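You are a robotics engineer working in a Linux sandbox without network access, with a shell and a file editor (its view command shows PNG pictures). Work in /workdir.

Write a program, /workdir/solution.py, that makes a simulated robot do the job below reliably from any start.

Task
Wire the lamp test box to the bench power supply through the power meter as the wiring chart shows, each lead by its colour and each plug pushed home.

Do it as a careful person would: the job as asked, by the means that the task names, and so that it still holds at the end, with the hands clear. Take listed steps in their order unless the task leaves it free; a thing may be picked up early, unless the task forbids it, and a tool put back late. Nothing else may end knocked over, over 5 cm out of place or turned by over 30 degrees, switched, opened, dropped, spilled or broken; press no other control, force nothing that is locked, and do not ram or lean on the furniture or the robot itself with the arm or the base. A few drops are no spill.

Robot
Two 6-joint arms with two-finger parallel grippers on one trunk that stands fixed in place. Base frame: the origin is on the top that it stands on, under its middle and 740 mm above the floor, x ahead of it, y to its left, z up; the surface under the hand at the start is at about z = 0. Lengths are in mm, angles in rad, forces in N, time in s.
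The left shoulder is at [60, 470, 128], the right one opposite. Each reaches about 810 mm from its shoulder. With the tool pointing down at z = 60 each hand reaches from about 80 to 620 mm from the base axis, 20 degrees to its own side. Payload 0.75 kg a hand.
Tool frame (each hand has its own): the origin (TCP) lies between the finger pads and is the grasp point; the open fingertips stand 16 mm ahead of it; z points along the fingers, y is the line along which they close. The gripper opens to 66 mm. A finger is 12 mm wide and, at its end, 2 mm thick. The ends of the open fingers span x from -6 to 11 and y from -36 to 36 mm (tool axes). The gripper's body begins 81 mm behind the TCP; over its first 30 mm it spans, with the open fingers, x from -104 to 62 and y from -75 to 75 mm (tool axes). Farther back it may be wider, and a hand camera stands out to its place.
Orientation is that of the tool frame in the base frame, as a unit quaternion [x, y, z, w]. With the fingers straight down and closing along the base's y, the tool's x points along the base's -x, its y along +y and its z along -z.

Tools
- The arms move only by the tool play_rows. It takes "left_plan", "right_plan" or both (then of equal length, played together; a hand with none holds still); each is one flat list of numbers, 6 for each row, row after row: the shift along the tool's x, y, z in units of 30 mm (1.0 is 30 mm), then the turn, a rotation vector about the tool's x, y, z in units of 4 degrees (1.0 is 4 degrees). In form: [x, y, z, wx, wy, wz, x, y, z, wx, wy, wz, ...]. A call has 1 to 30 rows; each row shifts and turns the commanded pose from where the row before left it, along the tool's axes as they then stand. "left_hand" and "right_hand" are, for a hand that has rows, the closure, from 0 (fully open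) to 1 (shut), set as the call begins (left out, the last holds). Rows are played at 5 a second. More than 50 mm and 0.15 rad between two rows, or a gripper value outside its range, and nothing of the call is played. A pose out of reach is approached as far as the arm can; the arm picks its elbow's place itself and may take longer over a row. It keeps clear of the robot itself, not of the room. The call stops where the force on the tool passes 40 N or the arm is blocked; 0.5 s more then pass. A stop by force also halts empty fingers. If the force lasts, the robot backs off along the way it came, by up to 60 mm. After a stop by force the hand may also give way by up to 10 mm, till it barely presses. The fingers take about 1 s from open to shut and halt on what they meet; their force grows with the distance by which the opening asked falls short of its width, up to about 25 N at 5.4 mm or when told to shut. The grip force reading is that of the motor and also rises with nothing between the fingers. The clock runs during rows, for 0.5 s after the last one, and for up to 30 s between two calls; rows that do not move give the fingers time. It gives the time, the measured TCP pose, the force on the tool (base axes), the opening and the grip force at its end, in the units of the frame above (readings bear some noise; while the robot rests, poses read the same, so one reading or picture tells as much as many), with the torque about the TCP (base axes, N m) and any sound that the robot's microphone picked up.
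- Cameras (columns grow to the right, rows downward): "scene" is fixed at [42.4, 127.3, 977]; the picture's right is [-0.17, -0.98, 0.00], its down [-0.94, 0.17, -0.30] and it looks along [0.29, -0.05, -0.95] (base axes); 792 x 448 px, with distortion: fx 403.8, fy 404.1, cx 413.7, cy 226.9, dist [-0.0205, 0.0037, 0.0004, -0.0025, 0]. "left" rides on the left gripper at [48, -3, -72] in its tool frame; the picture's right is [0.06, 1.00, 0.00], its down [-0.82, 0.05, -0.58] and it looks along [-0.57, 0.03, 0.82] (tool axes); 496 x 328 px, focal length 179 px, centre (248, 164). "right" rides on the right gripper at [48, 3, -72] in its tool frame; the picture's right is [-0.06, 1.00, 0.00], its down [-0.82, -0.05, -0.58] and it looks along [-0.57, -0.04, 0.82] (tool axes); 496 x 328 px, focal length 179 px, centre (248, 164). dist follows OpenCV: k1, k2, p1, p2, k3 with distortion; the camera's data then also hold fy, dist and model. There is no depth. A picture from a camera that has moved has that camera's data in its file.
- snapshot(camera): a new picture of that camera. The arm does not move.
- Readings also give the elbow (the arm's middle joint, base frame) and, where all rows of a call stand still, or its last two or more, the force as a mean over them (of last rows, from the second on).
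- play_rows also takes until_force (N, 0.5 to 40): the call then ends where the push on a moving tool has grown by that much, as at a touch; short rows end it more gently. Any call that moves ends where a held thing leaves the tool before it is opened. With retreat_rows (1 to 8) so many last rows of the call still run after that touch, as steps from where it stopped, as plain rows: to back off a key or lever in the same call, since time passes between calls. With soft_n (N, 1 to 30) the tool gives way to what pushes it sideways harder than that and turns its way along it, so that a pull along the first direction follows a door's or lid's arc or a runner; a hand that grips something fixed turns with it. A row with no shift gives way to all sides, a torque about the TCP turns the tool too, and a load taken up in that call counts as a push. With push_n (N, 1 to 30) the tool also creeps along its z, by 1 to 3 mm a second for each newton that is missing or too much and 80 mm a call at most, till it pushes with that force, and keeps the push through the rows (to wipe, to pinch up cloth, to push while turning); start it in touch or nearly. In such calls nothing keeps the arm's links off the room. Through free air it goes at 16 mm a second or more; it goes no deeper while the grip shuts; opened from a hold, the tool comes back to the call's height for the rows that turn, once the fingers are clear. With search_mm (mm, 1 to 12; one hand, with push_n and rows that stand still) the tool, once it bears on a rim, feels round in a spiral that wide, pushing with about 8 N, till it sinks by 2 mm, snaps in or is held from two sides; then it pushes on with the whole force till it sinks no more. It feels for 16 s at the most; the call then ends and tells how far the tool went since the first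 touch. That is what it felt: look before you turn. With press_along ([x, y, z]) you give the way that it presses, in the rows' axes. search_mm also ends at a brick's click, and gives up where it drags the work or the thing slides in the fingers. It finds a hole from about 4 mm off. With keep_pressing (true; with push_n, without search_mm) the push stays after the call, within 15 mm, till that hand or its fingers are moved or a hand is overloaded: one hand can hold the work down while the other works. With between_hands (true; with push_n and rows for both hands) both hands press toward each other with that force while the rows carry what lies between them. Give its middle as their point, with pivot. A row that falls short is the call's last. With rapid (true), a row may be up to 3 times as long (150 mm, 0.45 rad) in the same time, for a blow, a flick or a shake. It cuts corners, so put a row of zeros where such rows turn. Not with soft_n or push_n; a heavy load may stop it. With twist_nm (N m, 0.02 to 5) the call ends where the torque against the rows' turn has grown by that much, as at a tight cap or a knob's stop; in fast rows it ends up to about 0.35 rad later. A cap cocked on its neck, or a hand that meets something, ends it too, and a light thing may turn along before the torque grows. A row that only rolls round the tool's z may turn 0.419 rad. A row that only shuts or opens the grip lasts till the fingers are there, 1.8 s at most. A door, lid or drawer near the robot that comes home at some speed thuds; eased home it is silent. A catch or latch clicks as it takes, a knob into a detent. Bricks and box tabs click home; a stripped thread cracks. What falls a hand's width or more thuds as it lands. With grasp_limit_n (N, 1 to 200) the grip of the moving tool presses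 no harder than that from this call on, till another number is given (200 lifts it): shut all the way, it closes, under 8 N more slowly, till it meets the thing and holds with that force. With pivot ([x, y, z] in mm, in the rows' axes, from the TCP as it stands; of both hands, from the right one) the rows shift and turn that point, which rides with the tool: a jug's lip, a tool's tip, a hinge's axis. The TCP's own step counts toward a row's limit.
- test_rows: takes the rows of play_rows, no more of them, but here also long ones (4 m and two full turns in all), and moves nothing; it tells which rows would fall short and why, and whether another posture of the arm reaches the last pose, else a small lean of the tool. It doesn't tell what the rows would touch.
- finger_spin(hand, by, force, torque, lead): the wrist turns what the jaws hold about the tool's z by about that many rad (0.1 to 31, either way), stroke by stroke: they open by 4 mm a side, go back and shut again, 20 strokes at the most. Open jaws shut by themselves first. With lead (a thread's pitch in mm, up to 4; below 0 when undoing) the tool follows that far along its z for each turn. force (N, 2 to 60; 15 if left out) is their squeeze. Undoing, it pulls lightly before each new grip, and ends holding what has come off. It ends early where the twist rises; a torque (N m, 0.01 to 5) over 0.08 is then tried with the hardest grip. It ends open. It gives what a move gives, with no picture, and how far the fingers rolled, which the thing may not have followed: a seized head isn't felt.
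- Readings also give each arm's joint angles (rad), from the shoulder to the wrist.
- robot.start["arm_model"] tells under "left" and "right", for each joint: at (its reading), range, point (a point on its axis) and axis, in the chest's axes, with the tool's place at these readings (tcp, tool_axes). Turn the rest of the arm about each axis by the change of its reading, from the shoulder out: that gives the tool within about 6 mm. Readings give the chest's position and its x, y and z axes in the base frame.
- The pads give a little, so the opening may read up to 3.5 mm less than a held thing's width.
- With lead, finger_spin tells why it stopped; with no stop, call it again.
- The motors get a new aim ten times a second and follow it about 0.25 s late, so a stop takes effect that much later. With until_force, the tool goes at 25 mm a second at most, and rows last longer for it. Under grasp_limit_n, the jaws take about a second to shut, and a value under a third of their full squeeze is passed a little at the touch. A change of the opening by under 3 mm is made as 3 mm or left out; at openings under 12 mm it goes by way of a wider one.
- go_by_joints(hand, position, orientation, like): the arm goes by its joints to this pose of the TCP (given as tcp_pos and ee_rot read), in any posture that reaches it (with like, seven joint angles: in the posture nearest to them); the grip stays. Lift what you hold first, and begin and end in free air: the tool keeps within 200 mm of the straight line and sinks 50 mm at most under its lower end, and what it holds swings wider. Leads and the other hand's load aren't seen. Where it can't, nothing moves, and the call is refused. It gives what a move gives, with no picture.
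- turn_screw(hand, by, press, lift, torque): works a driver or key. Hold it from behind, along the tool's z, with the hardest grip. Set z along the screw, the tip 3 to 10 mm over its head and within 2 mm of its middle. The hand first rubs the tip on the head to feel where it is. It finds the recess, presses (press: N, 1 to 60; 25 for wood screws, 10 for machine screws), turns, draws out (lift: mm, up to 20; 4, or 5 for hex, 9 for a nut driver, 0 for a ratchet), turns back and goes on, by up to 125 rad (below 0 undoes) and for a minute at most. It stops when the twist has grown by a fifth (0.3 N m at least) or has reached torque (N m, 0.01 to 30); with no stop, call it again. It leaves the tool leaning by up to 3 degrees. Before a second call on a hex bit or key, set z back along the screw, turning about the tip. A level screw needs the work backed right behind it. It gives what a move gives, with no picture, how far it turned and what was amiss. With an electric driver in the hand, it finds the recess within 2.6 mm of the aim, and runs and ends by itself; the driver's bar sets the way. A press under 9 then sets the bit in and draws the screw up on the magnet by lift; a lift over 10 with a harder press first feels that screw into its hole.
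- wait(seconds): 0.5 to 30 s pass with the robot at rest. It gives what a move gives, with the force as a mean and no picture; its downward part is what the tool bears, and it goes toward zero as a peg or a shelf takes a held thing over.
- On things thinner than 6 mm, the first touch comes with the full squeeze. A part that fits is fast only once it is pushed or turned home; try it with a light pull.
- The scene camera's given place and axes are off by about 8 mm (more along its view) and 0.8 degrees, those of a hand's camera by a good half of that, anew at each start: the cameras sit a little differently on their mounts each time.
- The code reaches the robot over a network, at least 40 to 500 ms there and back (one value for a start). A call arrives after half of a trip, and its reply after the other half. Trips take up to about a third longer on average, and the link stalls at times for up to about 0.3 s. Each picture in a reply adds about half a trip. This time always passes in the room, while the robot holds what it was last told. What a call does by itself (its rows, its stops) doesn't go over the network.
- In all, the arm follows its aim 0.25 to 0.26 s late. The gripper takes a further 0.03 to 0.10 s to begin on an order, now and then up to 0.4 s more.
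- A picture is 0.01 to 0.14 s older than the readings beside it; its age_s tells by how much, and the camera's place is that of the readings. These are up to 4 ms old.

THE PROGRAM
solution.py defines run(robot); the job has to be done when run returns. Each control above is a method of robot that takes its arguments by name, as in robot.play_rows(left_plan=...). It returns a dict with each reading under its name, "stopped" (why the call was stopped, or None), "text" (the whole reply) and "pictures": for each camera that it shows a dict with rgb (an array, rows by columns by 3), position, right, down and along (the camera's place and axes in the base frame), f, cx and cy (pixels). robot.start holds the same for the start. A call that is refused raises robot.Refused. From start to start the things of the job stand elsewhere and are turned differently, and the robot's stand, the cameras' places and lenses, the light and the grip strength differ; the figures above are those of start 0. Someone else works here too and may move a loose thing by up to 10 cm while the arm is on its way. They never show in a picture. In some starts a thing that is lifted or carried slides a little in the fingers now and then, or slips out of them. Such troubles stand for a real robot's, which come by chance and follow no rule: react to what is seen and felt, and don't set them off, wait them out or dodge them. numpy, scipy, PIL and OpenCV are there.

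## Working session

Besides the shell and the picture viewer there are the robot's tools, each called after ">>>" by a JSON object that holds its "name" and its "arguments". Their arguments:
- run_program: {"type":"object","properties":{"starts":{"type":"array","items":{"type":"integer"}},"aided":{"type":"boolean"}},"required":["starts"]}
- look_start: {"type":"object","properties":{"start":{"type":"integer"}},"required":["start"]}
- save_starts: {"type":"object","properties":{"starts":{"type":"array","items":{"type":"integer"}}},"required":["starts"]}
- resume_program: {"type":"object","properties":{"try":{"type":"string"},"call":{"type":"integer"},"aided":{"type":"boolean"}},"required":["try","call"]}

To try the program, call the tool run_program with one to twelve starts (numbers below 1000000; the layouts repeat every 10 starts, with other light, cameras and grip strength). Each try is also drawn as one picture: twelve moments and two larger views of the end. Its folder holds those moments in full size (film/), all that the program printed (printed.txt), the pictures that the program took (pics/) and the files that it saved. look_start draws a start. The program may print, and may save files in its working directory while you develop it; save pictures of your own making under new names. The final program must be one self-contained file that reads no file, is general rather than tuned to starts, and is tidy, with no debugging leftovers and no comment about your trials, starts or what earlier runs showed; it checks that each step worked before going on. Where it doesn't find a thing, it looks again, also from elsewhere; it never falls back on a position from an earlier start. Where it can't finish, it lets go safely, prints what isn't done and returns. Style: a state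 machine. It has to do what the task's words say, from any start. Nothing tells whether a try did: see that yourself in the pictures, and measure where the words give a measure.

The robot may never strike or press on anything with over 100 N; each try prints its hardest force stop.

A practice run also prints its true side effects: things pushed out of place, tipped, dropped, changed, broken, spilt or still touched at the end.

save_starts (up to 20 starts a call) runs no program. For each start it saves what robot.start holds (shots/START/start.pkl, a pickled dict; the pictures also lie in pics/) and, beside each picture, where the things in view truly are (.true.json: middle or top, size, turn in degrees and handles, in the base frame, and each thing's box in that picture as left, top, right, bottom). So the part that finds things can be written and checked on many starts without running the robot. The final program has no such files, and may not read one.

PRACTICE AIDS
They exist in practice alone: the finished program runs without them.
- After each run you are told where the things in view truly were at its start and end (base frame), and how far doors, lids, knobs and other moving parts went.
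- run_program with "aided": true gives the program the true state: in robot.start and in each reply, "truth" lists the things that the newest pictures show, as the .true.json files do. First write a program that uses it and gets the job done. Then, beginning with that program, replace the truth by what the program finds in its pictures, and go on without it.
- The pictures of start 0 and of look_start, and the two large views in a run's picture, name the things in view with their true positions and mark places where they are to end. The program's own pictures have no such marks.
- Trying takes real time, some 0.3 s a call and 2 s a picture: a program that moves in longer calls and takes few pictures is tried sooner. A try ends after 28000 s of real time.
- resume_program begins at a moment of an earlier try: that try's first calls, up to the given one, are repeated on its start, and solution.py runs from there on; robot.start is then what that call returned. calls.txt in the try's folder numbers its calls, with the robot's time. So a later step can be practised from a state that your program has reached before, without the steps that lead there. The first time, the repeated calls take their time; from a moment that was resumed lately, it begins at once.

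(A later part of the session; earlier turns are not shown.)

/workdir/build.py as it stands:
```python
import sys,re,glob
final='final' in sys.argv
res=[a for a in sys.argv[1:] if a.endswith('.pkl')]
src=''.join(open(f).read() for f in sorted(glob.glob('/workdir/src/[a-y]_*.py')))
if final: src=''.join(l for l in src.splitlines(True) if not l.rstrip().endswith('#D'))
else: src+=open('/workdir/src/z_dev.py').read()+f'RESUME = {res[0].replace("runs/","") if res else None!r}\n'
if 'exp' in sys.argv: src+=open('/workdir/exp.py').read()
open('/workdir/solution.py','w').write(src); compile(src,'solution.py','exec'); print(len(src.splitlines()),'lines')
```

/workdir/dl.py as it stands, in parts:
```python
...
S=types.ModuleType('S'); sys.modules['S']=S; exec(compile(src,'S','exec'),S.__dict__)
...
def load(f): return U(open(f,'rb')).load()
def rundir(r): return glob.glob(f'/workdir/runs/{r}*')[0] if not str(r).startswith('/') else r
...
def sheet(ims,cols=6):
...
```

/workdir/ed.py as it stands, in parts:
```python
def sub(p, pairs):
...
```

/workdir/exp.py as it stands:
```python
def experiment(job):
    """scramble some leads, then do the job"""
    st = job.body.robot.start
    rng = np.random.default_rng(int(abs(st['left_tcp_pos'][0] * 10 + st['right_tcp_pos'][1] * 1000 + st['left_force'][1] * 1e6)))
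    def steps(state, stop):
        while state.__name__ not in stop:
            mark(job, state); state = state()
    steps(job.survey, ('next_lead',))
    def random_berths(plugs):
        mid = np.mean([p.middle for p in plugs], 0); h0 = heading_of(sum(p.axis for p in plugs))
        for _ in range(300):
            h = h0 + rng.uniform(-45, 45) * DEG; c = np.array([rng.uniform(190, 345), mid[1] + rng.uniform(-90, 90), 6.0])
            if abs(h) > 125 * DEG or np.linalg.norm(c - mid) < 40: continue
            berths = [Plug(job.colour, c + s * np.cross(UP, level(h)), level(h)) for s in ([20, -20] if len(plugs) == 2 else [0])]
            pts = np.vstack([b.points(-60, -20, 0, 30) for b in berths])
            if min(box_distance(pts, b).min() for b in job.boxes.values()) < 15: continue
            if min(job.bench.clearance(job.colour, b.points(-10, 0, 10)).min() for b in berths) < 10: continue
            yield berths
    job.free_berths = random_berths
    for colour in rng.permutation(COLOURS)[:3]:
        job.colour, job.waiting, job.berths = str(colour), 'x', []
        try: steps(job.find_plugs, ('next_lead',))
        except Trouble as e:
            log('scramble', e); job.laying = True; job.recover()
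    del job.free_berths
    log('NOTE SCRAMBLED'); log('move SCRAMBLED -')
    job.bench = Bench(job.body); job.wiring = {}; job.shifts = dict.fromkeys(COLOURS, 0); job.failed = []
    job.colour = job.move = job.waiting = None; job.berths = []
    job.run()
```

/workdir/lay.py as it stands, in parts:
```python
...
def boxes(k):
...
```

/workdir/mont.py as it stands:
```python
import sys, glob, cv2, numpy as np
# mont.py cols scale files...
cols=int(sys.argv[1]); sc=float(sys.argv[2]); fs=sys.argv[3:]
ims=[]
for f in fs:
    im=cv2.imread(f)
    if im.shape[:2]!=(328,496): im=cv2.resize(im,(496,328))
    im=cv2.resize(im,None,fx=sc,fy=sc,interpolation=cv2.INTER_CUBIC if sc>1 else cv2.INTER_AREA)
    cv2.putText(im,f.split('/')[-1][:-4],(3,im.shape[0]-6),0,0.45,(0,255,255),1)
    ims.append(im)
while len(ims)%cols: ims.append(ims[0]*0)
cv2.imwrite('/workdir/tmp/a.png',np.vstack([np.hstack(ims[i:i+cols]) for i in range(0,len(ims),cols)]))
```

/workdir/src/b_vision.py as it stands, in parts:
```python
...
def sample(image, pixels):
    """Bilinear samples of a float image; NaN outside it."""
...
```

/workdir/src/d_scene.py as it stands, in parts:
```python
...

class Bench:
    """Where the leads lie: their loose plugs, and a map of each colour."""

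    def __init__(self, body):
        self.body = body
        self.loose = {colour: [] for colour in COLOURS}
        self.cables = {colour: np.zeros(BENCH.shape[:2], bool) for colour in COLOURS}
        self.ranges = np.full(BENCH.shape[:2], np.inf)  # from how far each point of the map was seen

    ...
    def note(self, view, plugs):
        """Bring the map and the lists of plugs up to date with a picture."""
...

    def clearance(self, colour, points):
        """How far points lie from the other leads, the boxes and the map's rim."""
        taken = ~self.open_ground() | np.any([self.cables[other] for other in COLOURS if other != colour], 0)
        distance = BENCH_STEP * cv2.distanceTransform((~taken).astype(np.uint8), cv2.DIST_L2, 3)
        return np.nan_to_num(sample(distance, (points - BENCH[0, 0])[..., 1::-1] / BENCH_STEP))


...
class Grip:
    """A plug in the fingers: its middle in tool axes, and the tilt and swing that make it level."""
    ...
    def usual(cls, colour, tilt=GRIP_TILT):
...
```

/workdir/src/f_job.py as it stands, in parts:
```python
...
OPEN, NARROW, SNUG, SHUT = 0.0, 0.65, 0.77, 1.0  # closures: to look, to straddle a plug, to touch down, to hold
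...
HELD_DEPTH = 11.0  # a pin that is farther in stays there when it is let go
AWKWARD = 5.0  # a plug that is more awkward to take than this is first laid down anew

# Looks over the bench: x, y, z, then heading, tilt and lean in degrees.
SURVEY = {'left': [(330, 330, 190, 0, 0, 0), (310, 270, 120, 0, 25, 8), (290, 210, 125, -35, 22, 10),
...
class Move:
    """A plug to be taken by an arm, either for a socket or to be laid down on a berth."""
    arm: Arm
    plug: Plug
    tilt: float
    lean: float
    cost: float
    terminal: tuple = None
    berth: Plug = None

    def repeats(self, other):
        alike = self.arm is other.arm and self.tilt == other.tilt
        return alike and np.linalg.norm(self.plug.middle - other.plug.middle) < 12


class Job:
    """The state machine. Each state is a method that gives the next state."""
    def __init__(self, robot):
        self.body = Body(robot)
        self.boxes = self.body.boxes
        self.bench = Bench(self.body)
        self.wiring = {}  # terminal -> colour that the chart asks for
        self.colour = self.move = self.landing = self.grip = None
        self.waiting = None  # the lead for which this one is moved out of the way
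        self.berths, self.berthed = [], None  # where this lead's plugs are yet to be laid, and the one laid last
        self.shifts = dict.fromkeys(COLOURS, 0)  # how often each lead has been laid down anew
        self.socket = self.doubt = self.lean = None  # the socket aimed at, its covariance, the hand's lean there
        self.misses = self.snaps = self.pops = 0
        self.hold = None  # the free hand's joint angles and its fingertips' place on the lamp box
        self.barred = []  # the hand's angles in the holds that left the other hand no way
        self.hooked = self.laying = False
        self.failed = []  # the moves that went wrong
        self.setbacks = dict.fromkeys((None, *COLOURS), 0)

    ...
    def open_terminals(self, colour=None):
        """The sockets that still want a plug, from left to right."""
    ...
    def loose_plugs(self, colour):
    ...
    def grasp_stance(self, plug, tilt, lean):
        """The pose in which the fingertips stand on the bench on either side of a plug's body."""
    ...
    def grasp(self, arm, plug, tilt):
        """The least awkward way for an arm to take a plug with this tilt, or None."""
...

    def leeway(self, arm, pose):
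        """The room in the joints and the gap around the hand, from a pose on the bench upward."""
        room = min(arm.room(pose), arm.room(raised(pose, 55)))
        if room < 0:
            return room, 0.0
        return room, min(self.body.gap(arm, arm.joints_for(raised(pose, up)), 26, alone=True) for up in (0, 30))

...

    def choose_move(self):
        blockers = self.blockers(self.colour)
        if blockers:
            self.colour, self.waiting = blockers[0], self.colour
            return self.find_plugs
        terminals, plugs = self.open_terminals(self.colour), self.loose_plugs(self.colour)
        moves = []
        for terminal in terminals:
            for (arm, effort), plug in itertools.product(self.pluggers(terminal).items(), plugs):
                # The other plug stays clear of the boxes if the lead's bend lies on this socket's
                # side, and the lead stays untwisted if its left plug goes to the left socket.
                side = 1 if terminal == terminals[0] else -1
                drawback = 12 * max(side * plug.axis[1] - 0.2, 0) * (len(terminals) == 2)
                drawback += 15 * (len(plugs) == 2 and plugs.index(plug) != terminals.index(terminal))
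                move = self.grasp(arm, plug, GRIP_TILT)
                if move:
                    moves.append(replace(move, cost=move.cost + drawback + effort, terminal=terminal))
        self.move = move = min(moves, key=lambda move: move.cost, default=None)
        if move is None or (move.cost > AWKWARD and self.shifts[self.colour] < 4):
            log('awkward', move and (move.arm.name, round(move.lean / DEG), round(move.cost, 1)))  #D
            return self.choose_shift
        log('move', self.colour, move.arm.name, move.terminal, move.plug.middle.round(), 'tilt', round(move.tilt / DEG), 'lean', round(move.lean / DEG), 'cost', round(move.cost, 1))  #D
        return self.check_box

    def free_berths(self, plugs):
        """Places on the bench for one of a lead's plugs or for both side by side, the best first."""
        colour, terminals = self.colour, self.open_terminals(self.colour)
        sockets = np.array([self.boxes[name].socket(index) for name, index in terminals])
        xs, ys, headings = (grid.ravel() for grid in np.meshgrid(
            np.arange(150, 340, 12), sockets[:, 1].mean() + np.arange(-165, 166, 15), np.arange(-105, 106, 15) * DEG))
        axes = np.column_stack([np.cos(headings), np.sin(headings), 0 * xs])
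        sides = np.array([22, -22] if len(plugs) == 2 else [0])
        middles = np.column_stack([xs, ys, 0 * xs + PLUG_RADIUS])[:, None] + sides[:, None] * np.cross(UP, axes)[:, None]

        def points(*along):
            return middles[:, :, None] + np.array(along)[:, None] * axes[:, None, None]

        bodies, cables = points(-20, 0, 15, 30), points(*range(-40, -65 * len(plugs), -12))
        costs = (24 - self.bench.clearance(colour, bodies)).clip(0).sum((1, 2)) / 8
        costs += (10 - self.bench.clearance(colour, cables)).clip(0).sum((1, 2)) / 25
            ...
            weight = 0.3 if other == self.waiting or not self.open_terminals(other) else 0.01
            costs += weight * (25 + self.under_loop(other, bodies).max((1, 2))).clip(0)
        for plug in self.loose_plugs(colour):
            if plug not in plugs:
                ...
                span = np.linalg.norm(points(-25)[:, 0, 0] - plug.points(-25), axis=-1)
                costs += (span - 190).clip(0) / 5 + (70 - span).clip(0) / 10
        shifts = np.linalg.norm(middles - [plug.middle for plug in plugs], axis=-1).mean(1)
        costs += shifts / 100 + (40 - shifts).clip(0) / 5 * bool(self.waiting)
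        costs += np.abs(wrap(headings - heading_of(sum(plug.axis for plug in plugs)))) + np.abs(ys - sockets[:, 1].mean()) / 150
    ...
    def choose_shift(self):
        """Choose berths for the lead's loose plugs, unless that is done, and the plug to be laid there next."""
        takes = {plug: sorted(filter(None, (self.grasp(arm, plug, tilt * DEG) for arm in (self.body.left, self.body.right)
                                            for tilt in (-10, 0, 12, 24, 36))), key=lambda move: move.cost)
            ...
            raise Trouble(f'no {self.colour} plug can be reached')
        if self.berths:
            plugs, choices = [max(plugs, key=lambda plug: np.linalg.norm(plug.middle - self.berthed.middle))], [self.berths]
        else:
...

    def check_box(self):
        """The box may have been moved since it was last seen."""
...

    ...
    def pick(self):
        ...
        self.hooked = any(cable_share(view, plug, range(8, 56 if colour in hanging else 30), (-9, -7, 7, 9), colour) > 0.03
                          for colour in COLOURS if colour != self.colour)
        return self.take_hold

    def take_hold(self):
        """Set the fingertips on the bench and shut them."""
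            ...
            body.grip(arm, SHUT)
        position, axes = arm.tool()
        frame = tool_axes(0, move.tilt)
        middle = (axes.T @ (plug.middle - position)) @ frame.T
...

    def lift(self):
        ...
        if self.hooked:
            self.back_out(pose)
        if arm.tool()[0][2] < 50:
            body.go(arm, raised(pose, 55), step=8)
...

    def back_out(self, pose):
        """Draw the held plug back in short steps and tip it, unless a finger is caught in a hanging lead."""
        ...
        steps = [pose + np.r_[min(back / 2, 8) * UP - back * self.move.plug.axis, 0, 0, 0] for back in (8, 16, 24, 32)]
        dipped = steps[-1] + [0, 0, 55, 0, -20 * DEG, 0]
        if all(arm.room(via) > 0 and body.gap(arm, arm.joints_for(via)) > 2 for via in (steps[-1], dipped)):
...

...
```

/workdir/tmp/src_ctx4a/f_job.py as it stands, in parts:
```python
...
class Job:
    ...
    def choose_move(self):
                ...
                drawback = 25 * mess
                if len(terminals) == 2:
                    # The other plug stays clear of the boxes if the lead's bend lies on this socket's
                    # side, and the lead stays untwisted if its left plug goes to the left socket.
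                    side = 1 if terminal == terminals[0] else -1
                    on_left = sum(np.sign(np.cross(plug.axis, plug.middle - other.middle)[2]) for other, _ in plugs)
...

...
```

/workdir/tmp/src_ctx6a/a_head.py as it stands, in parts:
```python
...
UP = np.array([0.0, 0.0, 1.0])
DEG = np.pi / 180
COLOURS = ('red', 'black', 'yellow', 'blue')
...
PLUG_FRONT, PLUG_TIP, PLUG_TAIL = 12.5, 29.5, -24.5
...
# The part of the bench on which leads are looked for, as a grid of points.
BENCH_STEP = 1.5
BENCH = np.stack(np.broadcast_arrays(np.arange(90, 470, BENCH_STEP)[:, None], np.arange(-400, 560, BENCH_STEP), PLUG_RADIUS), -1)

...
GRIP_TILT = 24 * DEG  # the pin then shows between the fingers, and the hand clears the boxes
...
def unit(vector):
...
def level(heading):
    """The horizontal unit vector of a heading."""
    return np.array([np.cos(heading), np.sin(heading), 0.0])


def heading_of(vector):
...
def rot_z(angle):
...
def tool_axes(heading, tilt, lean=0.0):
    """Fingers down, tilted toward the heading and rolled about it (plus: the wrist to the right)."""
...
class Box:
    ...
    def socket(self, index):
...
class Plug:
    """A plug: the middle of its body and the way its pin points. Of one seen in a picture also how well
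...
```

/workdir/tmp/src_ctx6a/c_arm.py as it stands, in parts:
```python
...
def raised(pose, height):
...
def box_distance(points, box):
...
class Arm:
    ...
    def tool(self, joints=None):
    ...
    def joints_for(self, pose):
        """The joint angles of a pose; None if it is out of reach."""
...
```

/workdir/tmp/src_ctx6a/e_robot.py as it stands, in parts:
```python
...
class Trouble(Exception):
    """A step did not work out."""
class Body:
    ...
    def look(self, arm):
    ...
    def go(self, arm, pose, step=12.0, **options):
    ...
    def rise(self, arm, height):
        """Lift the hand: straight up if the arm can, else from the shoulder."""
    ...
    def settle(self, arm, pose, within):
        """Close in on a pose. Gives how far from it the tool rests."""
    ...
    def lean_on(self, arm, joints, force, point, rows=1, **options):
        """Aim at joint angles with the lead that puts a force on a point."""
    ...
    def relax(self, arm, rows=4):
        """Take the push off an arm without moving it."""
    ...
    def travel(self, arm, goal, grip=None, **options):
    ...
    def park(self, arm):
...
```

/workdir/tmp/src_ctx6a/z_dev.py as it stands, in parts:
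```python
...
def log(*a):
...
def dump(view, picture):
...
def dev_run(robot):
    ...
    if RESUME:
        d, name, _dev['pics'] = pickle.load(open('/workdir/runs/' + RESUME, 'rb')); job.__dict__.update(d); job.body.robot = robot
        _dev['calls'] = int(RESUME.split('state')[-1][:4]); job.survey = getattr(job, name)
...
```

```bash
cd /workdir; for s in 44 47 49; do python sm.py 030_start$s | sed -n '1p;/SCRAMBLED/,$p' | cut -c1-150; done; python sm.py -t 030_start41 | cut -c1-200; for s in 44 47 49; do grep -B8 -m1 "no .* plug can be reached" runs/030_start$s/log.txt | grep -E "\* |found"; done
```

```text
##### 030_start44
@137 v039 blue R shift [187 -68] lean 0 lay [231 -47 6] 69 SCRAMBLED
@149 v042 SCRAMBLED -
@193 v061 black L supply1 [285 56] lean 0 E-12 P15
@228 v072 red L shift [340 250] lean -4 lay [339 294 6] -75
@247 v076 red L shift [297 252] lean 0 lay [296 283 6] -75
@266 v080 black L meter1 [248 63] lean 0 E-11 P15
@299 v090 red L supply0 [344 292] lean 0 E-11 P15 T:v100 choose_shift no red can be reached T:v101 choose_shift no red can be reached T:v102 choose_sh
@343 v105 blue R shift [231 -48] lean 0 lay [164 -38 6] 75
@362 v109 blue R shift [267 -60] lean 0 backs out lay [207 -49 6] 75
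@385 v113 yellow R lamp0 [333 -23] lean -16 E-12 P15
@429 v123 yellow R meter2 [301 -48] lean 0 E-10 P15
@462 v133 blue R lamp1 [207 -52] lean 0 E-11 P15
@506 v143 blue R meter3 [169 -34] lean 0 E-12 P15 T:v153 choose_shift no red can be reached T:v154 choose_shift no red can be reached T:v155 choose_sh
##### 030_start47
@137 v038 yellow L shift [367 114] lean -16 lay [285 122 6] 114 SCRAMBLED
@149 v041 SCRAMBLED -
@198 v062 red L shift [375 245] tilt 12 lean 24 T:v065 lay_down there no place to lay down
@217 v066 red L shift [381 231] lean 32 lay [349 342 6] -60
@236 v070 red L shift [300 235] lean -4 lay [310 320 6] -60
@255 v074 red L supply0 [351 343] lean 0 E-9 P17 T:v086 choose_shift no red can be reached T:v087 choose_shift no red can be reached T:v088 choose_shi
@298 v089 yellow R lamp0 [288 120] lean -4 E-12 P15
@343 v099 yellow L meter2 [262 48] lean 0 E-10 P15
@376 v109 blue R lamp1 [236 29] lean 0 E-11 P15
@418 v119 blue L meter3 [203 36] lean 12 MISS[3.9 0.9 -1]-0.4>-0.3 E-10 P15
@465 v134 black L supply1 [228 147] lean 0 E-12 P15
@498 v144 black L meter1 [201 162] lean 0 E-13 P15 T:v154 choose_shift no red can be reached T:v155 choose_shift no red can be reached T:v159 choose_s
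##### 030_start49
@141 v041 blue R shift [198 -19] lean 0 lay [242 -50 6] 63 SCRAMBLED
@153 v044 SCRAMBLED -
@201 v065 yellow R lamp0 [332 21] lean -8 E-12 T:v074 push_home yellow does not go home retake 5 P17
@267 v076 yellow L meter2 [288 64] lean 0 E-12 P17
@302 v086 blue R lamp1 [269 -67] lean 0 E-8 P15
@346 v097 blue R meter3 [342 30] lean 0 E-10 P15
@383 v108 black L shift [305 195] lean 4 lay [152 161 6] -105
@414 v118 black L shift [202 177] tilt 12 lean 0 lay [195 149 6] -105
@433 v122 red L supply0 [207 121] lean 4 E-10 P15
@467 v133 black L shift [310 203] lean 0 lay [236 86 6] -90
@486 v137 black L shift [347 194] lean 8 lay [280 86 6] -90
@505 v141 red L meter0 [188 108] lean 0 E-11 P15
@538 v151 black L supply1 [363 129] lean 16 backs out E-9 P15
@575 v161 black L shift [341 111] tilt 12 lean 32 T:v163 take_hold fingers did not close on bla T:v164 choose_shift no black can be reached T:v165 cho
##### 030_start41
@455 v133 yellow R lamp0 [164 -29] lean 0 {477:topped in row 8 : force on tool passed i} E-12 P15
      * 332 v100 left
found red [(array([374., 219.]), 1, 0.9, {})]
found red []
      * 292 v086 left
found red [(array([380., 278.]), 21, 0.79, {})]
      * 590 v164 left
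found black [(array([348., 100.]), -74, 0.89, {'red': 0.12})]
```

```bash
cd /workdir && A=runs/030_start44; B=runs/030_start47; C=runs/030_start49; python mont.py 3 0.85 $A/v071.png $A/v090.png $A/v100.png $B/v062.png $B/v074.png $B/v086.png $C/v133.png $C/v151.png $C/v164.png; grep -B14 -A3 "row 8" runs/030_start41/log.txt | cut -c1-200
```

```text
grip (array([  6.4,   0.3, -12.6]), 23.3, 0.7) [6.5]
collar [ 0.1 -0.  -0.1] q 4.5
   tip error [31.4 -4.5 -3.3]
   true plug [340.0, 9.0, 40.0] 0 mine [338.9   4.3  39.7] 1.2 socket [397.1  -2.   36.9]
== hold_lamp call 472 t 725.2 real 1014
hold [516.  -2. 105. -75.  35.   0.]
      . 473 l [521.    5.1 125.8] lead [  6   9 -14   4  -2 -12] F [-9.34  7.26 -1.42] w 0.0
           moved [  369  1282 -1302   363  -456  -778] miss [-10   3   3 -14   6  -6] [ 4.8  7.  -4.5] q [ 0.68  0.82  0.75  0.36  1.11 -0.7 ]
      . 474 l [520.1  -0.3 118.6] lead [ 11  -7  19  10 -14 -15] F [ 2.4 -2.5  2.4] w 0.0
           moved [ 10  -1  50  25 -57 -17] miss [ -5   1 -18  -6   9   2] [3.9 1.6 5.3] q [ 0.69  0.82  0.78  0.38  1.06 -0.71]
      . 475 l [515.8  -3.7 115. ] lead [  9  -8  25  10 -15 -17] F [ 1.1 -1.6  2.5] w 0.0
           moved [ 5 -1 18  6 -9 -2] miss [ 2  1 -6  1  1  2] [-0.4 -1.8  1.7] q [ 0.7   0.82  0.79  0.39  1.05 -0.71]
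      . 476 l [515.   -4.7 105.5] lead [  0   1  41   4 -26 -18] F [-6.1  4.   7.6] w 0.0
           moved [ -2   2  36   7 -32 -17] miss [  2   5 -17   6  12   1] [-1.2 -2.8  3.2] q [ 0.7   0.82  0.81  0.4   1.03 -0.73]
      . 477 l [515.7  -5.9 105.9] lead [ 50  73  74 -20  16 -12] F [11.65 -3.17 36.94] w 0.0 stopped in row 8 (left hand): the force on the tool passed its limit at 40 N (the readings are from after t
holding [-0.5 -3.9  3.6] [11.65 -3.17 36.94]
== line_up call 478 t 736.4 real 1027
      . 479 r [338.9  -4.6  50.1] lead [ -7  10 -11   1   1  -4] F [-3.2 -7.  -0.4] w 10.5
```

View /workdir/tmp/a.png

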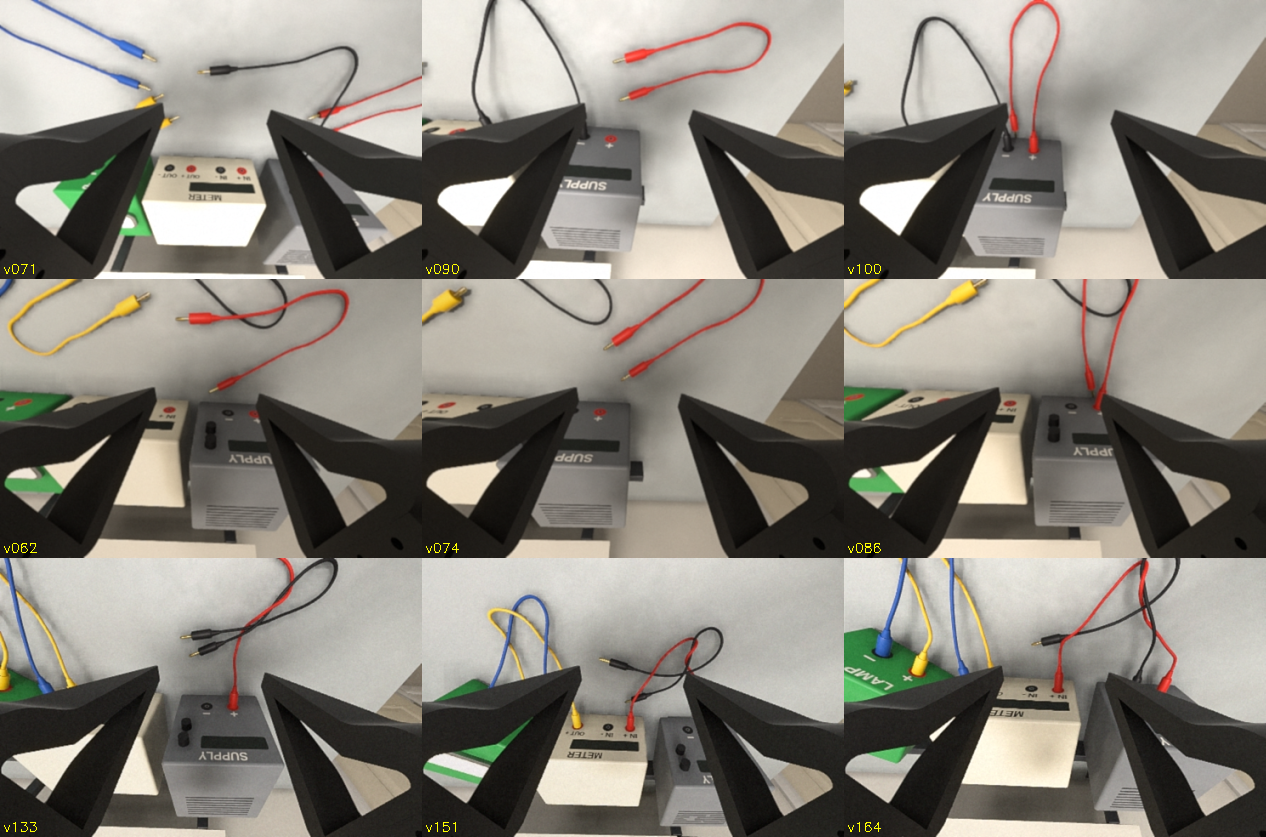

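```bash
cd /workdir && cat > t35.py <<'E'
from dl import *
S.VERBOSE[0]=0
rows=[]
for d in sorted(glob.glob('runs/02[159]_*')+glob.glob('runs/03*')):
    fs=sorted(glob.glob(d+'/state*.pkl'))
    for i,f in enumerate(fs):
        if not f.endswith('_carry.pkl'): continue
        try: s=load(f)[0]
        except Exception as e: continue
        c=s['colour']; m=s['move']; tw=s['bench'].loose[c]; B=s['boxes']
        T=[t for t,w in s['wiring'].items() if w==c and t[1] not in B[t[0]].filled]
        if len(T)<2 or not tw: continue
        g=next((g for g in fs[i:] if g.endswith(('choose_move.pkl','choose_shift.pkl','_recover.pkl')) and (load(g)[0]['colour']==c)),None)
        if g is None or g.endswith('recover.pkl'): continue
        a=load(g)[0]['bench'].loose[c]
        if not a: continue
        side=-1 if m.terminal==T[0] else 1; so=B[m.terminal[0]].socket(m.terminal[1])
        F=lambda p:(round(so[0]-p.middle[0]),round(side*(p.middle[1]-so[1])),round(side*heading_of(p.axis)/DEG))
        rows.append((F(tw[0]),F(m.plug),F(a[0]),d[5:],c[:3]))
rows.sort(key=lambda r:r[0][1]); pickle.dump(rows,open('tmp/t35.pkl','wb'))
print(len(rows))
for r in rows:
    if r[0][1]<25 or r[2][0]<85: print(*r,'***' if r[2][0]<70 else '')
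E
python t35.py
```

```text
Traceback (most recent call last):
  File "/workdir/t35.py", line 10, in <module>
    c=s['colour']; m=s['move']; tw=s['bench'].loose[c]; B=s['boxes']
                                   ~^^^^^^^^^
KeyError: 'bench'
```

```bash
cd /workdir && sed -i "s/glob.glob('runs\/02\[159\]_\*')/glob.glob('runs\/02[59]_*')/" t35.py && python t35.py
```

```text
116
(140, -78, 102) (92, -81, 95) (139, 29, 48) 030_start48 yel 
(114, -55, 87) (68, -55, 91) (5, 22, -12) 030_start45 red ***
(237, -38, 105) (227, -27, 117) (266, 1, 145) 030_start48 bla 
(200, -35, 75) (174, -45, 68) (214, 53, 113) 025_start28 bla 
(199, -35, 90) (165, -37, 84) (223, 44, 119) 029_start38 bla 
(108, -31, 73) (61, -38, 67) (31, 34, -1) 030_start44 red ***
(95, -29, 56) (57, -53, 54) (27, 12, -21) 030_start47 red ***
(217, -28, 93) (201, -33, 104) (245, 14, 131) 030_start52 red 
(247, -25, 89) (233, -29, 98) (270, 21, 140) 030_start41 yel 
(130, -2, 85) (81, -20, 77) (86, 81, 46) 029_start42 red 
(226, 5, 77) (204, 3, 73) (234, 57, 120) 030_start40 bla 
(97, 6, 98) (59, 11, 98) (46, 62, 21) 029_start37 red ***
(96, 7, 98) (59, 11, 98) (49, 67, 24) 025_start27 red ***
(131, 10, 87) (88, -1, 82) (81, 90, 43) 030_start45 yel 
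(162, 14, 132) (122, 37, 122) (169, 67, 93) 030_start52 yel 
(107, 15, 57) (72, -7, 57) (45, 63, 18) 029_start38 yel ***
(106, 16, 57) (74, -7, 58) (47, 64, 20) 025_start28 yel ***
(78, 37, 85) (38, 34, 85) (51, 72, 25) 029_start31 yel ***
(78, 38, 85) (38, 35, 85) (52, 71, 25) 025_start21 yel ***
(87, 50, 75) (49, 40, 75) (67, 79, 35) 025_start25 yel ***
(88, 51, 76) (49, 40, 76) (66, 80, 35) 029_start35 yel ***
(125, 56, 60) (98, 44, 62) (25, 139, 22) 030_start49 blu ***
(70, 84, 91) (31, 86, 91) (52, 106, 60) 025_start29 yel ***
(72, 85, 91) (33, 86, 91) (73, 82, 86) 029_start39 yel 
(76, 99, 95) (35, 101, 96) (84, 93, 45) 025_start20 yel 
(76, 99, 95) (35, 103, 95) (83, 95, 45) 030_start40 yel 
(74, 100, 95) (35, 105, 95) (80, 96, 44) 029_start30 yel 
(100, 125, 104) (39, 89, 56) (65, 105, 81) 030_start49 bla ***
(82, 170, 72) (45, 158, 72) (82, 148, 62) 029_start37 yel 
```

```bash
cd /workdir && python - <<'E'
from ed import sub
sub('d_scene.py', [
('''    def clearance(self, colour, points):''',
'''    def cable_of(self, plug):
        """Points along the cable behind a loose plug, CABLE_STEP apart, from the arc that fits the map best."""
        ridge = cv2.GaussianBlur(self.cables[plug.colour].astype(np.float32), (0, 0), 1)
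        lengths = np.arange(0, 90, CABLE_STEP)
        arcs = []
        for kink, bend, twist in itertools.product(range(-16, 17, 4), np.arange(-1, 1.01, 0.1), np.arange(-0.012, 0.013, 0.004)):
            headings = heading_of(plug.axis) + (kink + bend * lengths + twist * lengths ** 2) * DEG
            arcs.append(plug.points(PLUG_TAIL) - CABLE_STEP * np.cumsum(level(headings), 0))
        found = np.nan_to_num(sample(ridge, (np.array(arcs) - BENCH[0, 0])[..., 1::-1] / BENCH_STEP))
        best = found.mean(1).argmax()
        return arcs[best][:np.argmax(np.r_[found[best], 0, 0][:-1] + np.r_[found[best], 0, 0][1:] < 0.3)]

    def crowding(self, spot):
        """The share of the ground on either side of a place on a cable that any lead takes up."""
        beside = spot.points(*range(-8, 9, 2))[:, None] + np.outer([-14, -12, -10, -8, -6, 6, 8, 10, 12, 14], np.cross(UP, spot.axis))
        taken = np.any(list(self.cables.values()), 0).astype(np.float32)
        return float(np.nan_to_num(sample(taken, (beside - BENCH[0, 0])[..., 1::-1] / BENCH_STEP)).mean())

    def clearance(self, colour, points):'''),
])
sub('a_head.py', [
('''    """The horizontal unit vector of a heading."""
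    return np.array([np.cos(heading), np.sin(heading), 0.0])''',
'''    """The horizontal unit vector of a heading, or of each of several."""
    return np.array([np.cos(heading), np.sin(heading), 0.0 * heading]).T'''),
("BENCH_STEP = 1.5\n", "BENCH_STEP, CABLE_STEP = 1.5, 5.0\n"),
])
sub('f_job.py', [
('''    """A plug to be taken by an arm, either for a socket or to be laid down on a berth."""''',
 '''    """A plug to be taken by an arm, either for a socket or to be laid down on a berth. Where the
    cable is taken instead, plug is the place on it, and behind tells how far off the real one lies."""'''),
("""    berth: Plug = None

""","""    berth: Plug = None
    behind: float = 0.0

"""),
("""AWKWARD = 5.0  # a plug that is more awkward to take than this is first laid down anew
""","""AWKWARD = 5.0  # a plug that is more awkward to take than this is first laid down anew
HOPELESS = 6.0  # and one that is still so awkward at any tilt is pulled out by its cable
"""),
("""    def leeway(self, arm, pose):""",'''    def grasps(self, plug, tilts):
        """All ways for either arm to take a plug with these tilts in degrees, the least awkward first."""
        moves = [self.grasp(arm, plug, tilt * DEG) for arm in (self.body.left, self.body.right) for tilt in tilts]
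        return sorted(filter(None, moves), key=lambda move: move.cost)

    def leeway(self, arm, pose):'''),
("""    def choose_move(self):""",'''    def sweeping(self, terminal, axes, others, margin):
        """The risk that the springy lead sweeps its other plug to the panel when this socket is plugged first.
        The lead's bend should lie on this socket's side, the other plug far back or toward its own socket."""
        box, side = self.boxes[terminal[0]], 1 if terminal == self.open_terminals(self.colour)[0] else -1
        offsets = (others - box.socket(terminal[1])) @ rot_z(box.heading) @ [1, 0.9 * side, 0]
        return 12 * np.maximum(side * axes[..., 1] - 0.2, 0) + 0.3 * np.maximum(offsets + margin, 0)

    def choose_move(self):'''),
(("""                # The other plug stays clear of the boxes""","""                move = self.grasp(arm, plug, GRIP_TILT)"""),
"""                drawback = 0.0
                if len(terminals) == 2:
                    other = next((other.middle for other in plugs if other is not plug), plug.middle - [40, 0, 0])
                    twisted = len(plugs) == 2 and plugs.index(plug) != terminals.index(terminal)
                    drawback = self.sweeping(terminal, plug.axis, other, 103) + 15 * twisted
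"""),
("""        axes = np.column_stack([np.cos(headings), np.sin(headings), 0 * xs])
""","""        axes = level(headings)
"""),
("""        shifts = np.linalg.norm(middles - [plug.middle for plug in plugs], axis=-1).mean(1)
""","""        if len(terminals) == 2:
            costs += np.min([self.sweeping(terminal, axes, middles[:, index - 1], 135) for index, terminal in enumerate(terminals)], 0)
        shifts = np.linalg.norm(middles - [plug.middle for plug in plugs], axis=-1).mean(1)
"""),
(("""        takes = {plug: sorted(filter(None""","""        if self.berths:
            plugs, choices"""),
"""        takes = {plug: self.grasps(plug, (-10, 0, 12, 24, 36)) for plug in self.loose_plugs(self.colour)}
        plugs = [plug for plug, moves in takes.items() if moves and moves[0].cost < HOPELESS + 2 * self.tugs[self.colour]]
        if not plugs:
            return self.choose_tug
        self.shifts[self.colour] += not self.berths
"""),
("""    def check_box(self):""",'''    def choose_tug(self):
        """No plug can be taken: choose a place on the cable behind one, by which to pull it into the open."""
        self.berths, moves = [], []
        self.tugs[self.colour] += 1
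        for plug in self.loose_plugs(self.colour):
            cable = self.bench.cable_of(plug)
            for index in range(1, len(cable) - 1, 2):
                spot = Plug(self.colour, cable[index], unit(cable[index - 1] - cable[index + 1]))
                behind = CABLE_STEP * (index + 1) - PLUG_TAIL
                moves += [replace(move, behind=behind, cost=2 * move.cost + move.tilt / (6 * DEG) + behind / 15 + 60 * self.bench.crowding(spot))
                          for move in self.grasps(spot, (0, 12, 24, 36))]
        if not moves or self.tugs[self.colour] > 5:
            raise Trouble(f'the {self.colour} lead cannot be reached')
        self.move = move = min(moves, key=lambda move: move.cost)
        log('move', self.colour, move.arm.name, 'tug', move.plug.middle.round(), move.behind, 'tilt', round(move.tilt / DEG), 'lean', round(move.lean / DEG), 'cost', round(move.cost, 1))  #D
        return self.tug

    def check_box(self):'''),
("""        self.shifts = dict.fromkeys(COLOURS, 0)  # how often each lead has been laid down anew
""","""        self.shifts = dict.fromkeys(COLOURS, 0)  # how often each lead has been laid down anew
        self.tugs = dict.fromkeys(COLOURS, 0)  # and how often it has been pulled by its cable
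"""),
("""                          for colour in COLOURS if colour != self.colour)
        return self.take_hold
""","""                          for colour in COLOURS if colour != self.colour)
        self.hooked |= min(box_distance(plug.tip, box) for box in self.boxes.values()) < 24
        return self.take_hold
"""),
(('''    def take_hold(self):''','''        position, axes = arm.tool()
        frame = tool_axes(0, move.tilt)'''),
'''    def shut_fingers(self):
        """Set the fingertips on the bench and shut them."""
        body, arm, pose = self.body, self.move.arm, self.landing
        body.go(arm, raised(pose, 6 * abs(np.sin(self.move.lean)) - 1.5), step=2.5, free=False)
        body.relax(arm, 1)
        if arm.opening > 18:
            body.grip(arm, SNUG)
        body.lean_on(arm, arm.joints_for(raised(pose, -2.0)), -2 * UP, pose[:3], 2)
        off = (arm.tool()[0] - pose[:3]) @ rot_z(pose[3])
        log('touch err', off.round(1))  #D
        if abs(off[1]) > 6.5 or off[2] > 6.5:
            raise Trouble('a finger has landed on something')
        if body.grip(arm, SHUT):
            body.grip(arm, SHUT)

    def tug(self):
        """Take a lead by its cable, and draw the plug out from where it lies."""
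        body, move = self.body, self.move
        arm, pose = move.arm, self.grasp_stance(move.plug, move.tilt, move.lean)
        body.park(body.other(arm))
        body.travel(arm, raised(pose, 55), closure=NARROW)
        note(body.look(arm), move.plug)  #D
        if body.go(arm, raised(pose, 4), step=8.0, until_force=18) or body.settle(arm, raised(pose, 4), 2.5) > 7:
            raise Trouble('something lies in the way of the fingers')
        self.landing = pose
        self.shut_fingers()
        log('pinched', arm.opening)  #D
        if arm.opening > 5:
            raise Trouble(f'the fingers did not close on the {self.colour} cable alone')
        grip = Grip.usual(self.colour, move.tilt)
        self.grip = replace(grip, middle=grip.middle + move.behind * tool_axes(0, move.tilt)[0])
        self.bench.loose[self.colour] = []
        self.back_out(pose, 0)
        body.rise(arm, 60 - arm.tool()[0][2])
        note(body.look(arm), move.plug)  #D
        return self.lay_down

    def take_hold(self):
        """Shut the fingers on the plug, and note how it lies in them."""
        move = self.move
        arm, plug, pose = move.arm, move.plug, self.landing
        self.shut_fingers()
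'''),
("""            self.back_out(pose)
""","""            self.back_out(pose, 20 * DEG)
"""),
("def back_out(self, pose):","def back_out(self, pose, dip):"),
("[0, 0, 55, 0, -20 * DEG, 0]","[0, 0, 55, 0, -dip, 0]"),
])
E
grep -h "^holding" runs/029*/log.txt runs/030*/log.txt | sed 's/.*\] \[//; s/\]//' | awk '{print int(sqrt($1*$1+$2*$2+$3*$3))}' | sort -n | tr '\n' ' '
cat > t36.py <<'E'
from dl import *
ims=[]
for r,call in (('030_start44',333),('030_start47',296),('030_start49',591),('030_start49',575),('029_start39',716)):
    fs=[f for f in sorted(glob.glob(rundir(r)+'/state*choose_shift.pkl')) if int(os.path.basename(f)[5:9])>=call-1]
    j=Job.__new__(Job); j.__dict__.update(load(fs[0])[0]); j.tugs=dict.fromkeys(COLOURS,0); print(fs[0][14:])
    try: print(j.choose_shift().__name__); j.choose_tug()
    except Trouble as e: print(e)
    im=np.full(BENCH.shape,255,np.uint8)
    for c,col in dict(red=(0,0,220),black=(0,0,0),yellow=(0,190,230),blue=(220,80,0)).items(): im[j.bench.cables[c]]=col
    im=cv2.resize(im,None,fx=2,fy=2,interpolation=0); px=lambda p:tuple(((p-BENCH[0,0])[1::-1]/BENCH_STEP*2).round().astype(int).tolist())
    for p in j.loose_plugs(j.colour):
        for q in j.bench.cable_of(p): cv2.circle(im,px(q),1,(0,200,0),-1)
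    if j.move: cv2.circle(im,px(j.move.plug.middle),8,(255,0,255),1)
    u=px(p.middle)[0]; ims.append(im[130:480,u-130:u+170])
    if j.move and j.move.behind: print([(b[0].middle[:2].round(),round(heading_of(b[0].axis)/DEG)) for b,_ in zip(j.free_berths([j.move.plug]),range(3))])
sheet(ims,5)
E
python t36.py
```

```text
19 20 22 23 24 24 24 24 25 25 25 26 26 26 27 27 27 27 27 27 28 28 28 28 28 28 28 29 29 30 30 30 30 31 31 31 31 31 32 32 38 030_start44/state0332_choose_shift.pkl
choose_tug
move red left tug [340. 218.   6.] 34.5 tilt 24 lean 0 cost 6.4
[(array([318., 250.]), 0), (array([306., 250.]), 0), (array([306., 235.]), 15)]
030_start47/state0296_choose_shift.pkl
choose_tug
the red lead cannot be reached
030_start49/state0590_choose_shift.pkl
choose_tug
the black lead cannot be reached
030_start49/state0575_choose_shift.pkl
choose_tug
move black left tug [333. 155.   6.] 44.5 tilt 12 lean 8 cost 8.0
[(array([270.,  91.]), -75), (array([258.,  91.]), -75), (array([270.,  91.]), -90)]
029_start39/state0716_choose_shift.pkl
choose_tug
the red lead cannot be reached
```

View /workdir/tmp/a.png

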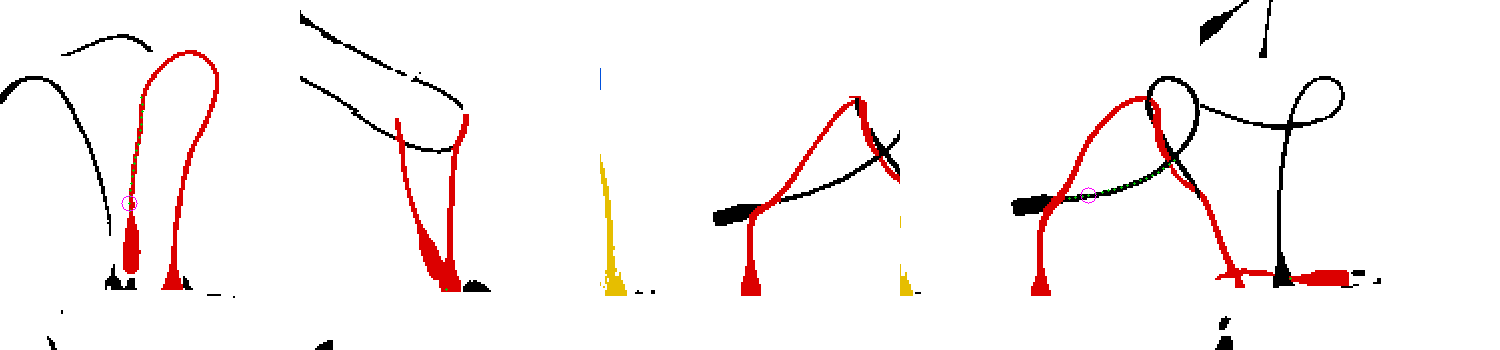

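```bash
cd /workdir && python - <<'E'
from ed import sub
sub('d_scene.py', [
(('''    def cable_of(self, plug):''','''    def crowding('''),
'''    def cable_of(self, plug):
        """Points along the cable behind a loose plug, CABLE_STEP apart, from the arc that fits the map best."""
        ridge = np.maximum(self.cables[plug.colour], 0.4 * np.any(list(self.cables.values()), 0))
        lengths = np.arange(0, 90, CABLE_STEP)
        shift, kink, bend, twist = (grid.reshape(-1, 1) for grid in np.meshgrid(
            np.arange(-4, 5, 2), np.arange(-24, 25, 4), np.arange(-1, 1.01, 0.1), np.arange(-0.012, 0.013, 0.004)))
        headings = heading_of(plug.axis) + (kink + bend * lengths + twist * lengths ** 2) * DEG
        arcs = plug.points(PLUG_TAIL) + shift[..., None] * np.cross(UP, plug.axis) - CABLE_STEP * np.cumsum(level(headings), 1)
        found = on_map(cv2.GaussianBlur(ridge, (0, 0), 1), arcs)
        best = found.mean(1).argmax()
        gaps = np.convolve(np.r_[found[best], 0, 0, 0], np.ones(3), 'valid') < 0.4
        return arcs[best, :gaps.argmax()]

'''),
("""        taken = np.any(list(self.cables.values()), 0).astype(np.float32)
        return float(np.nan_to_num(sample(taken, (beside - BENCH[0, 0])[..., 1::-1] / BENCH_STEP)).mean())
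""","""        return on_map(np.any(list(self.cables.values()), 0), beside).mean()
"""),
("""        return np.nan_to_num(sample(distance, (points - BENCH[0, 0])[..., 1::-1] / BENCH_STEP))
""","""        return on_map(distance, points)
"""),
("""class Bench:""",'''def on_map(image, points):
    """The values of a map of the bench at some points; 0 beyond its rim."""
    return np.nan_to_num(sample(image.astype(np.float32), (points - BENCH[0, 0])[..., 1::-1] / BENCH_STEP))


class Bench:'''),
])
sub('a_head.py', [("np.array([np.cos(heading), np.sin(heading), 0.0 * heading]).T","np.stack([np.cos(heading), np.sin(heading), 0.0 * heading], -1)")])
E
sed -n 4,11p src/b_vision.py; sed -i 's/^        for q in j.bench.cable_of(p)/        print(p.middle.round(),round(heading_of(p.axis)\/DEG),len(j.bench.cable_of(p)))\n&/' t36.py; python t36.py
```

```text
def sample(image, pixels):
    """Bilinear samples of a float image; NaN outside it."""
    flat = np.nan_to_num(pixels.reshape(-1, 2), nan=-9).clip(-9, 9999).astype(np.float32)
    padded = np.pad(flat, ((0, 1024 - len(flat) % 1024), (0, 0))).reshape(-1, 1024, 2)
    values = cv2.remap(image, padded, None, cv2.INTER_LINEAR, borderValue=(np.nan,) * 4)
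    return values.reshape(-1, *image.shape[2:])[:len(flat)].reshape(pixels.shape[:-1] + image.shape[2:])


030_start44/state0332_choose_shift.pkl
choose_tug
move red left tug [340. 218.   6.] 34.5 tilt 24 lean 0 cost 6.3
[374. 219.   6.] 1 18
[(array([318., 250.]), 0), (array([306., 250.]), 0), (array([306., 250.]), -15)]
030_start47/state0296_choose_shift.pkl
choose_tug
the red lead cannot be reached
[378. 277.   6.] -159 2
030_start49/state0590_choose_shift.pkl
choose_tug
move black left tug [330. 162.   6.] 64.5 tilt 0 lean 8 cost 8.5
[348. 100.   6.] -74 18
[(array([270.,  91.]), -75), (array([258.,  91.]), -75), (array([282.,  91.]), -60)]
030_start49/state0575_choose_shift.pkl
choose_tug
move black left tug [334. 155.   6.] 44.5 tilt 0 lean 12 cost 8.2
[341. 111.   6.] -81 18
[(array([270.,  91.]), -90), (array([270.,  91.]), -75), (array([258.,  91.]), -90)]
029_start39/state0716_choose_shift.pkl
choose_tug
move red left tug [359. 152.   6.] 104.5 tilt 36 lean -20 cost 21.6
[397. 239.   6.] 88 18
[(array([330., 265.]), 0), (array([330., 250.]), -15), (array([318., 265.]), 0)]
```

View /workdir/tmp/a.png

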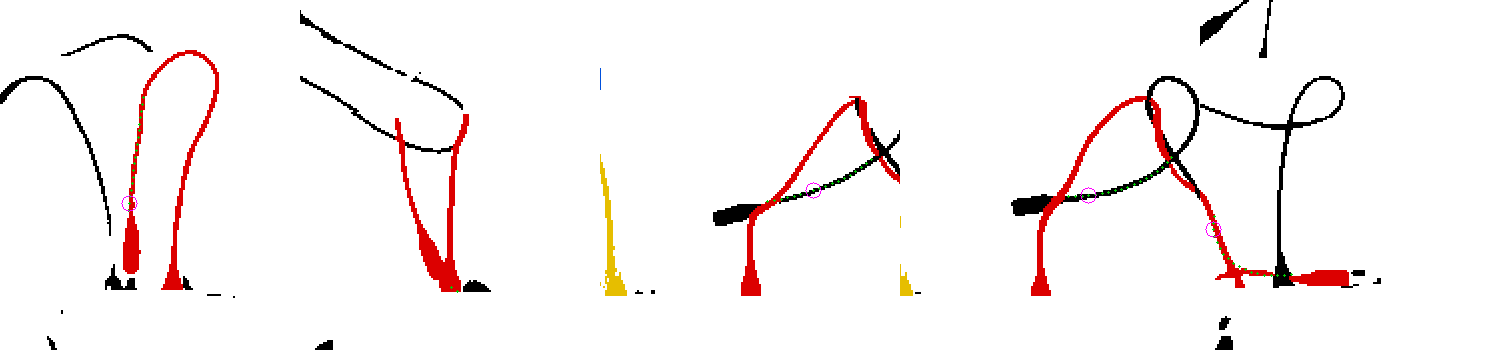

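```bash
cd /workdir && python - <<'E'
from ed import sub
sub('f_job.py', [
("""            cable = self.bench.cable_of(plug)
""","""            cable = max((self.bench.cable_of(replace(plug, axis=way * plug.axis)) for way in (1, -1)), key=len)
"""),
("""                costs += (span - 190).clip(0) / 5 + (70 - span).clip(0) / 10
""","""                aside = unit(sockets[0] - plug.middle)
                costs += (span - 190).clip(0) / 5 + (70 - span).clip(0) / 10
                costs += (50 - (middles[:, 0] - plug.middle) @ aside).clip(0) / 12 + 3 * (0.5 - axes @ aside).clip(0)
"""),
])
sub('z_dev.py', [("job.__dict__.update(d); job.body.robot = robot","job.__dict__.update({'tugs': dict.fromkeys(COLOURS, 0), **d}); job.body.robot = robot")])
E
sed -i 's/job.shifts = dict.fromkeys(COLOURS, 0); job.failed/job.shifts = dict.fromkeys(COLOURS, 0); job.tugs = dict.fromkeys(COLOURS, 0); job.failed/' exp.py
python t36.py | grep -v "^\[[0-9]"; grep -E "^ *33[0-3] " runs/030_start44/calls.txt | cut -c1-100; python build.py runs/030_start44/state0332_choose_shift.pkl
```

```text
030_start44/state0332_choose_shift.pkl
choose_tug
move red left tug [340. 218.   6.] 34.5 tilt 24 lean 0 cost 6.3
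[(array([210., 130.]), -90), (array([198., 160.]), -90), (array([198., 145.]), -90)]
030_start47/state0296_choose_shift.pkl
choose_tug
move red left tug [346. 264.   6.] 34.5 tilt 24 lean 0 cost 6.3
[(array([330., 163.]), -30), (array([330., 163.]), -15), (array([330., 148.]), -30)]
030_start49/state0590_choose_shift.pkl
choose_tug
move black left tug [330. 162.   6.] 64.5 tilt 0 lean 8 cost 8.5
[(array([270.,  91.]), -75), (array([258.,  91.]), -75), (array([282.,  91.]), -60)]
030_start49/state0575_choose_shift.pkl
choose_tug
move black left tug [334. 155.   6.] 44.5 tilt 0 lean 12 cost 8.2
[(array([270.,  91.]), -90), (array([270.,  91.]), -75), (array([258.,  91.]), -90)]
029_start39/state0716_choose_shift.pkl
choose_tug
move red left tug [359. 152.   6.] 104.5 tilt 36 lean -20 cost 21.6
[(array([330., 250.]), 15), (array([318., 250.]), 15), (array([330., 280.]), 15)]
330 508.2 s play_rows
331 510.0 s play_rows
332 510.1 s snapshot
333 512.2 s play_rows
2188 lines
```

>>> {"name": "resume_program", "arguments": {"try": "030_start44", "call": 332, "aided": true}}

```text
start 44: the program ran to its end; ended at 925 s after 262 calls; force stops 0; side effects: none; picture: runs/031_start44/film.png
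truly, at the start (base frame, mm): red test lead middle [248.0, 286.0, 3.0]; red banana plug middle [279.0, 188.0, 6.0], turned 28.0 degrees; red banana plug middle [314.0, 207.0, 6.0], turned -150.0 degrees; black test lead middle [202.0, 178.0, 3.0]; black banana plug middle [228.0, 78.0, 6.0], turned 13.0 degrees; black banana plug middle [264.0, 96.0, 6.0], turned 23.0 degrees; yellow test lead middle [370.0, -118.0, 3.0]; yellow banana plug middle [302.0, -40.0, 6.0], turned 29.0 degrees; yellow banana plug middle [336.0, -20.0, 6.0], turned 30.0 degrees; blue test lead middle [247.0, -149.0, 3.0]; blue banana plug middle [190.0, -64.0, 6.0], turned -151.0 degrees; blue banana plug middle [226.0, -48.0, 6.0], turned -149.0 degrees; bench power supply middle [468.0, 227.0, 66.0], turned -91.0 degrees; lamp test box middle [485.0, -115.0, 48.0], turned -90.0 degrees; power meter middle [485.0, 50.0, 51.0], turned -90.0 degrees
truly, at the end (base frame, mm): red test lead middle [286.0, 135.0, 18.0]; red banana plug middle [401.0, 114.0, 36.0], turned -90.0 degrees; red banana plug middle [353.0, 215.0, 36.0], turned -64.0 degrees; black test lead middle [297.0, 130.0, 28.0]; black banana plug middle [401.0, 76.0, 36.0], turned 89.0 degrees; black banana plug middle [368.0, 178.0, 36.0], turned 114.0 degrees; yellow test lead middle [313.0, -46.0, 19.0]; yellow banana plug middle [401.0, 24.0, 36.0], turned -95.0 degrees; yellow banana plug middle [400.0, -95.0, 36.0], turned -90.0 degrees; blue test lead middle [304.0, -75.0, 22.0]; blue banana plug middle [401.0, -14.0, 36.0], turned 87.0 degrees; blue banana plug middle [400.0, -135.0, 36.0], turned -89.0 degrees; blue workshop t-shirt middle [328.0, -542.0, 44.0], its own corners (two of the hem, then the upper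 outer ends) [[422.0, -534.0, 4.0], [318.0, -562.0, 2.0], [409.0, -414.0, 12.0], [397.0, -602.0, 1.0]], the middle of its top edge [218.0, -510.0, 4.0], 12% lying open; bench power supply middle [434.0, 230.0, 66.0], turned -66.0 degrees; lamp test box middle [486.0, -114.0, 48.0], turned -89.0 degrees; power meter middle [486.0, 50.0, 51.0], turned -90.0 degrees
all eight plugs are home
```

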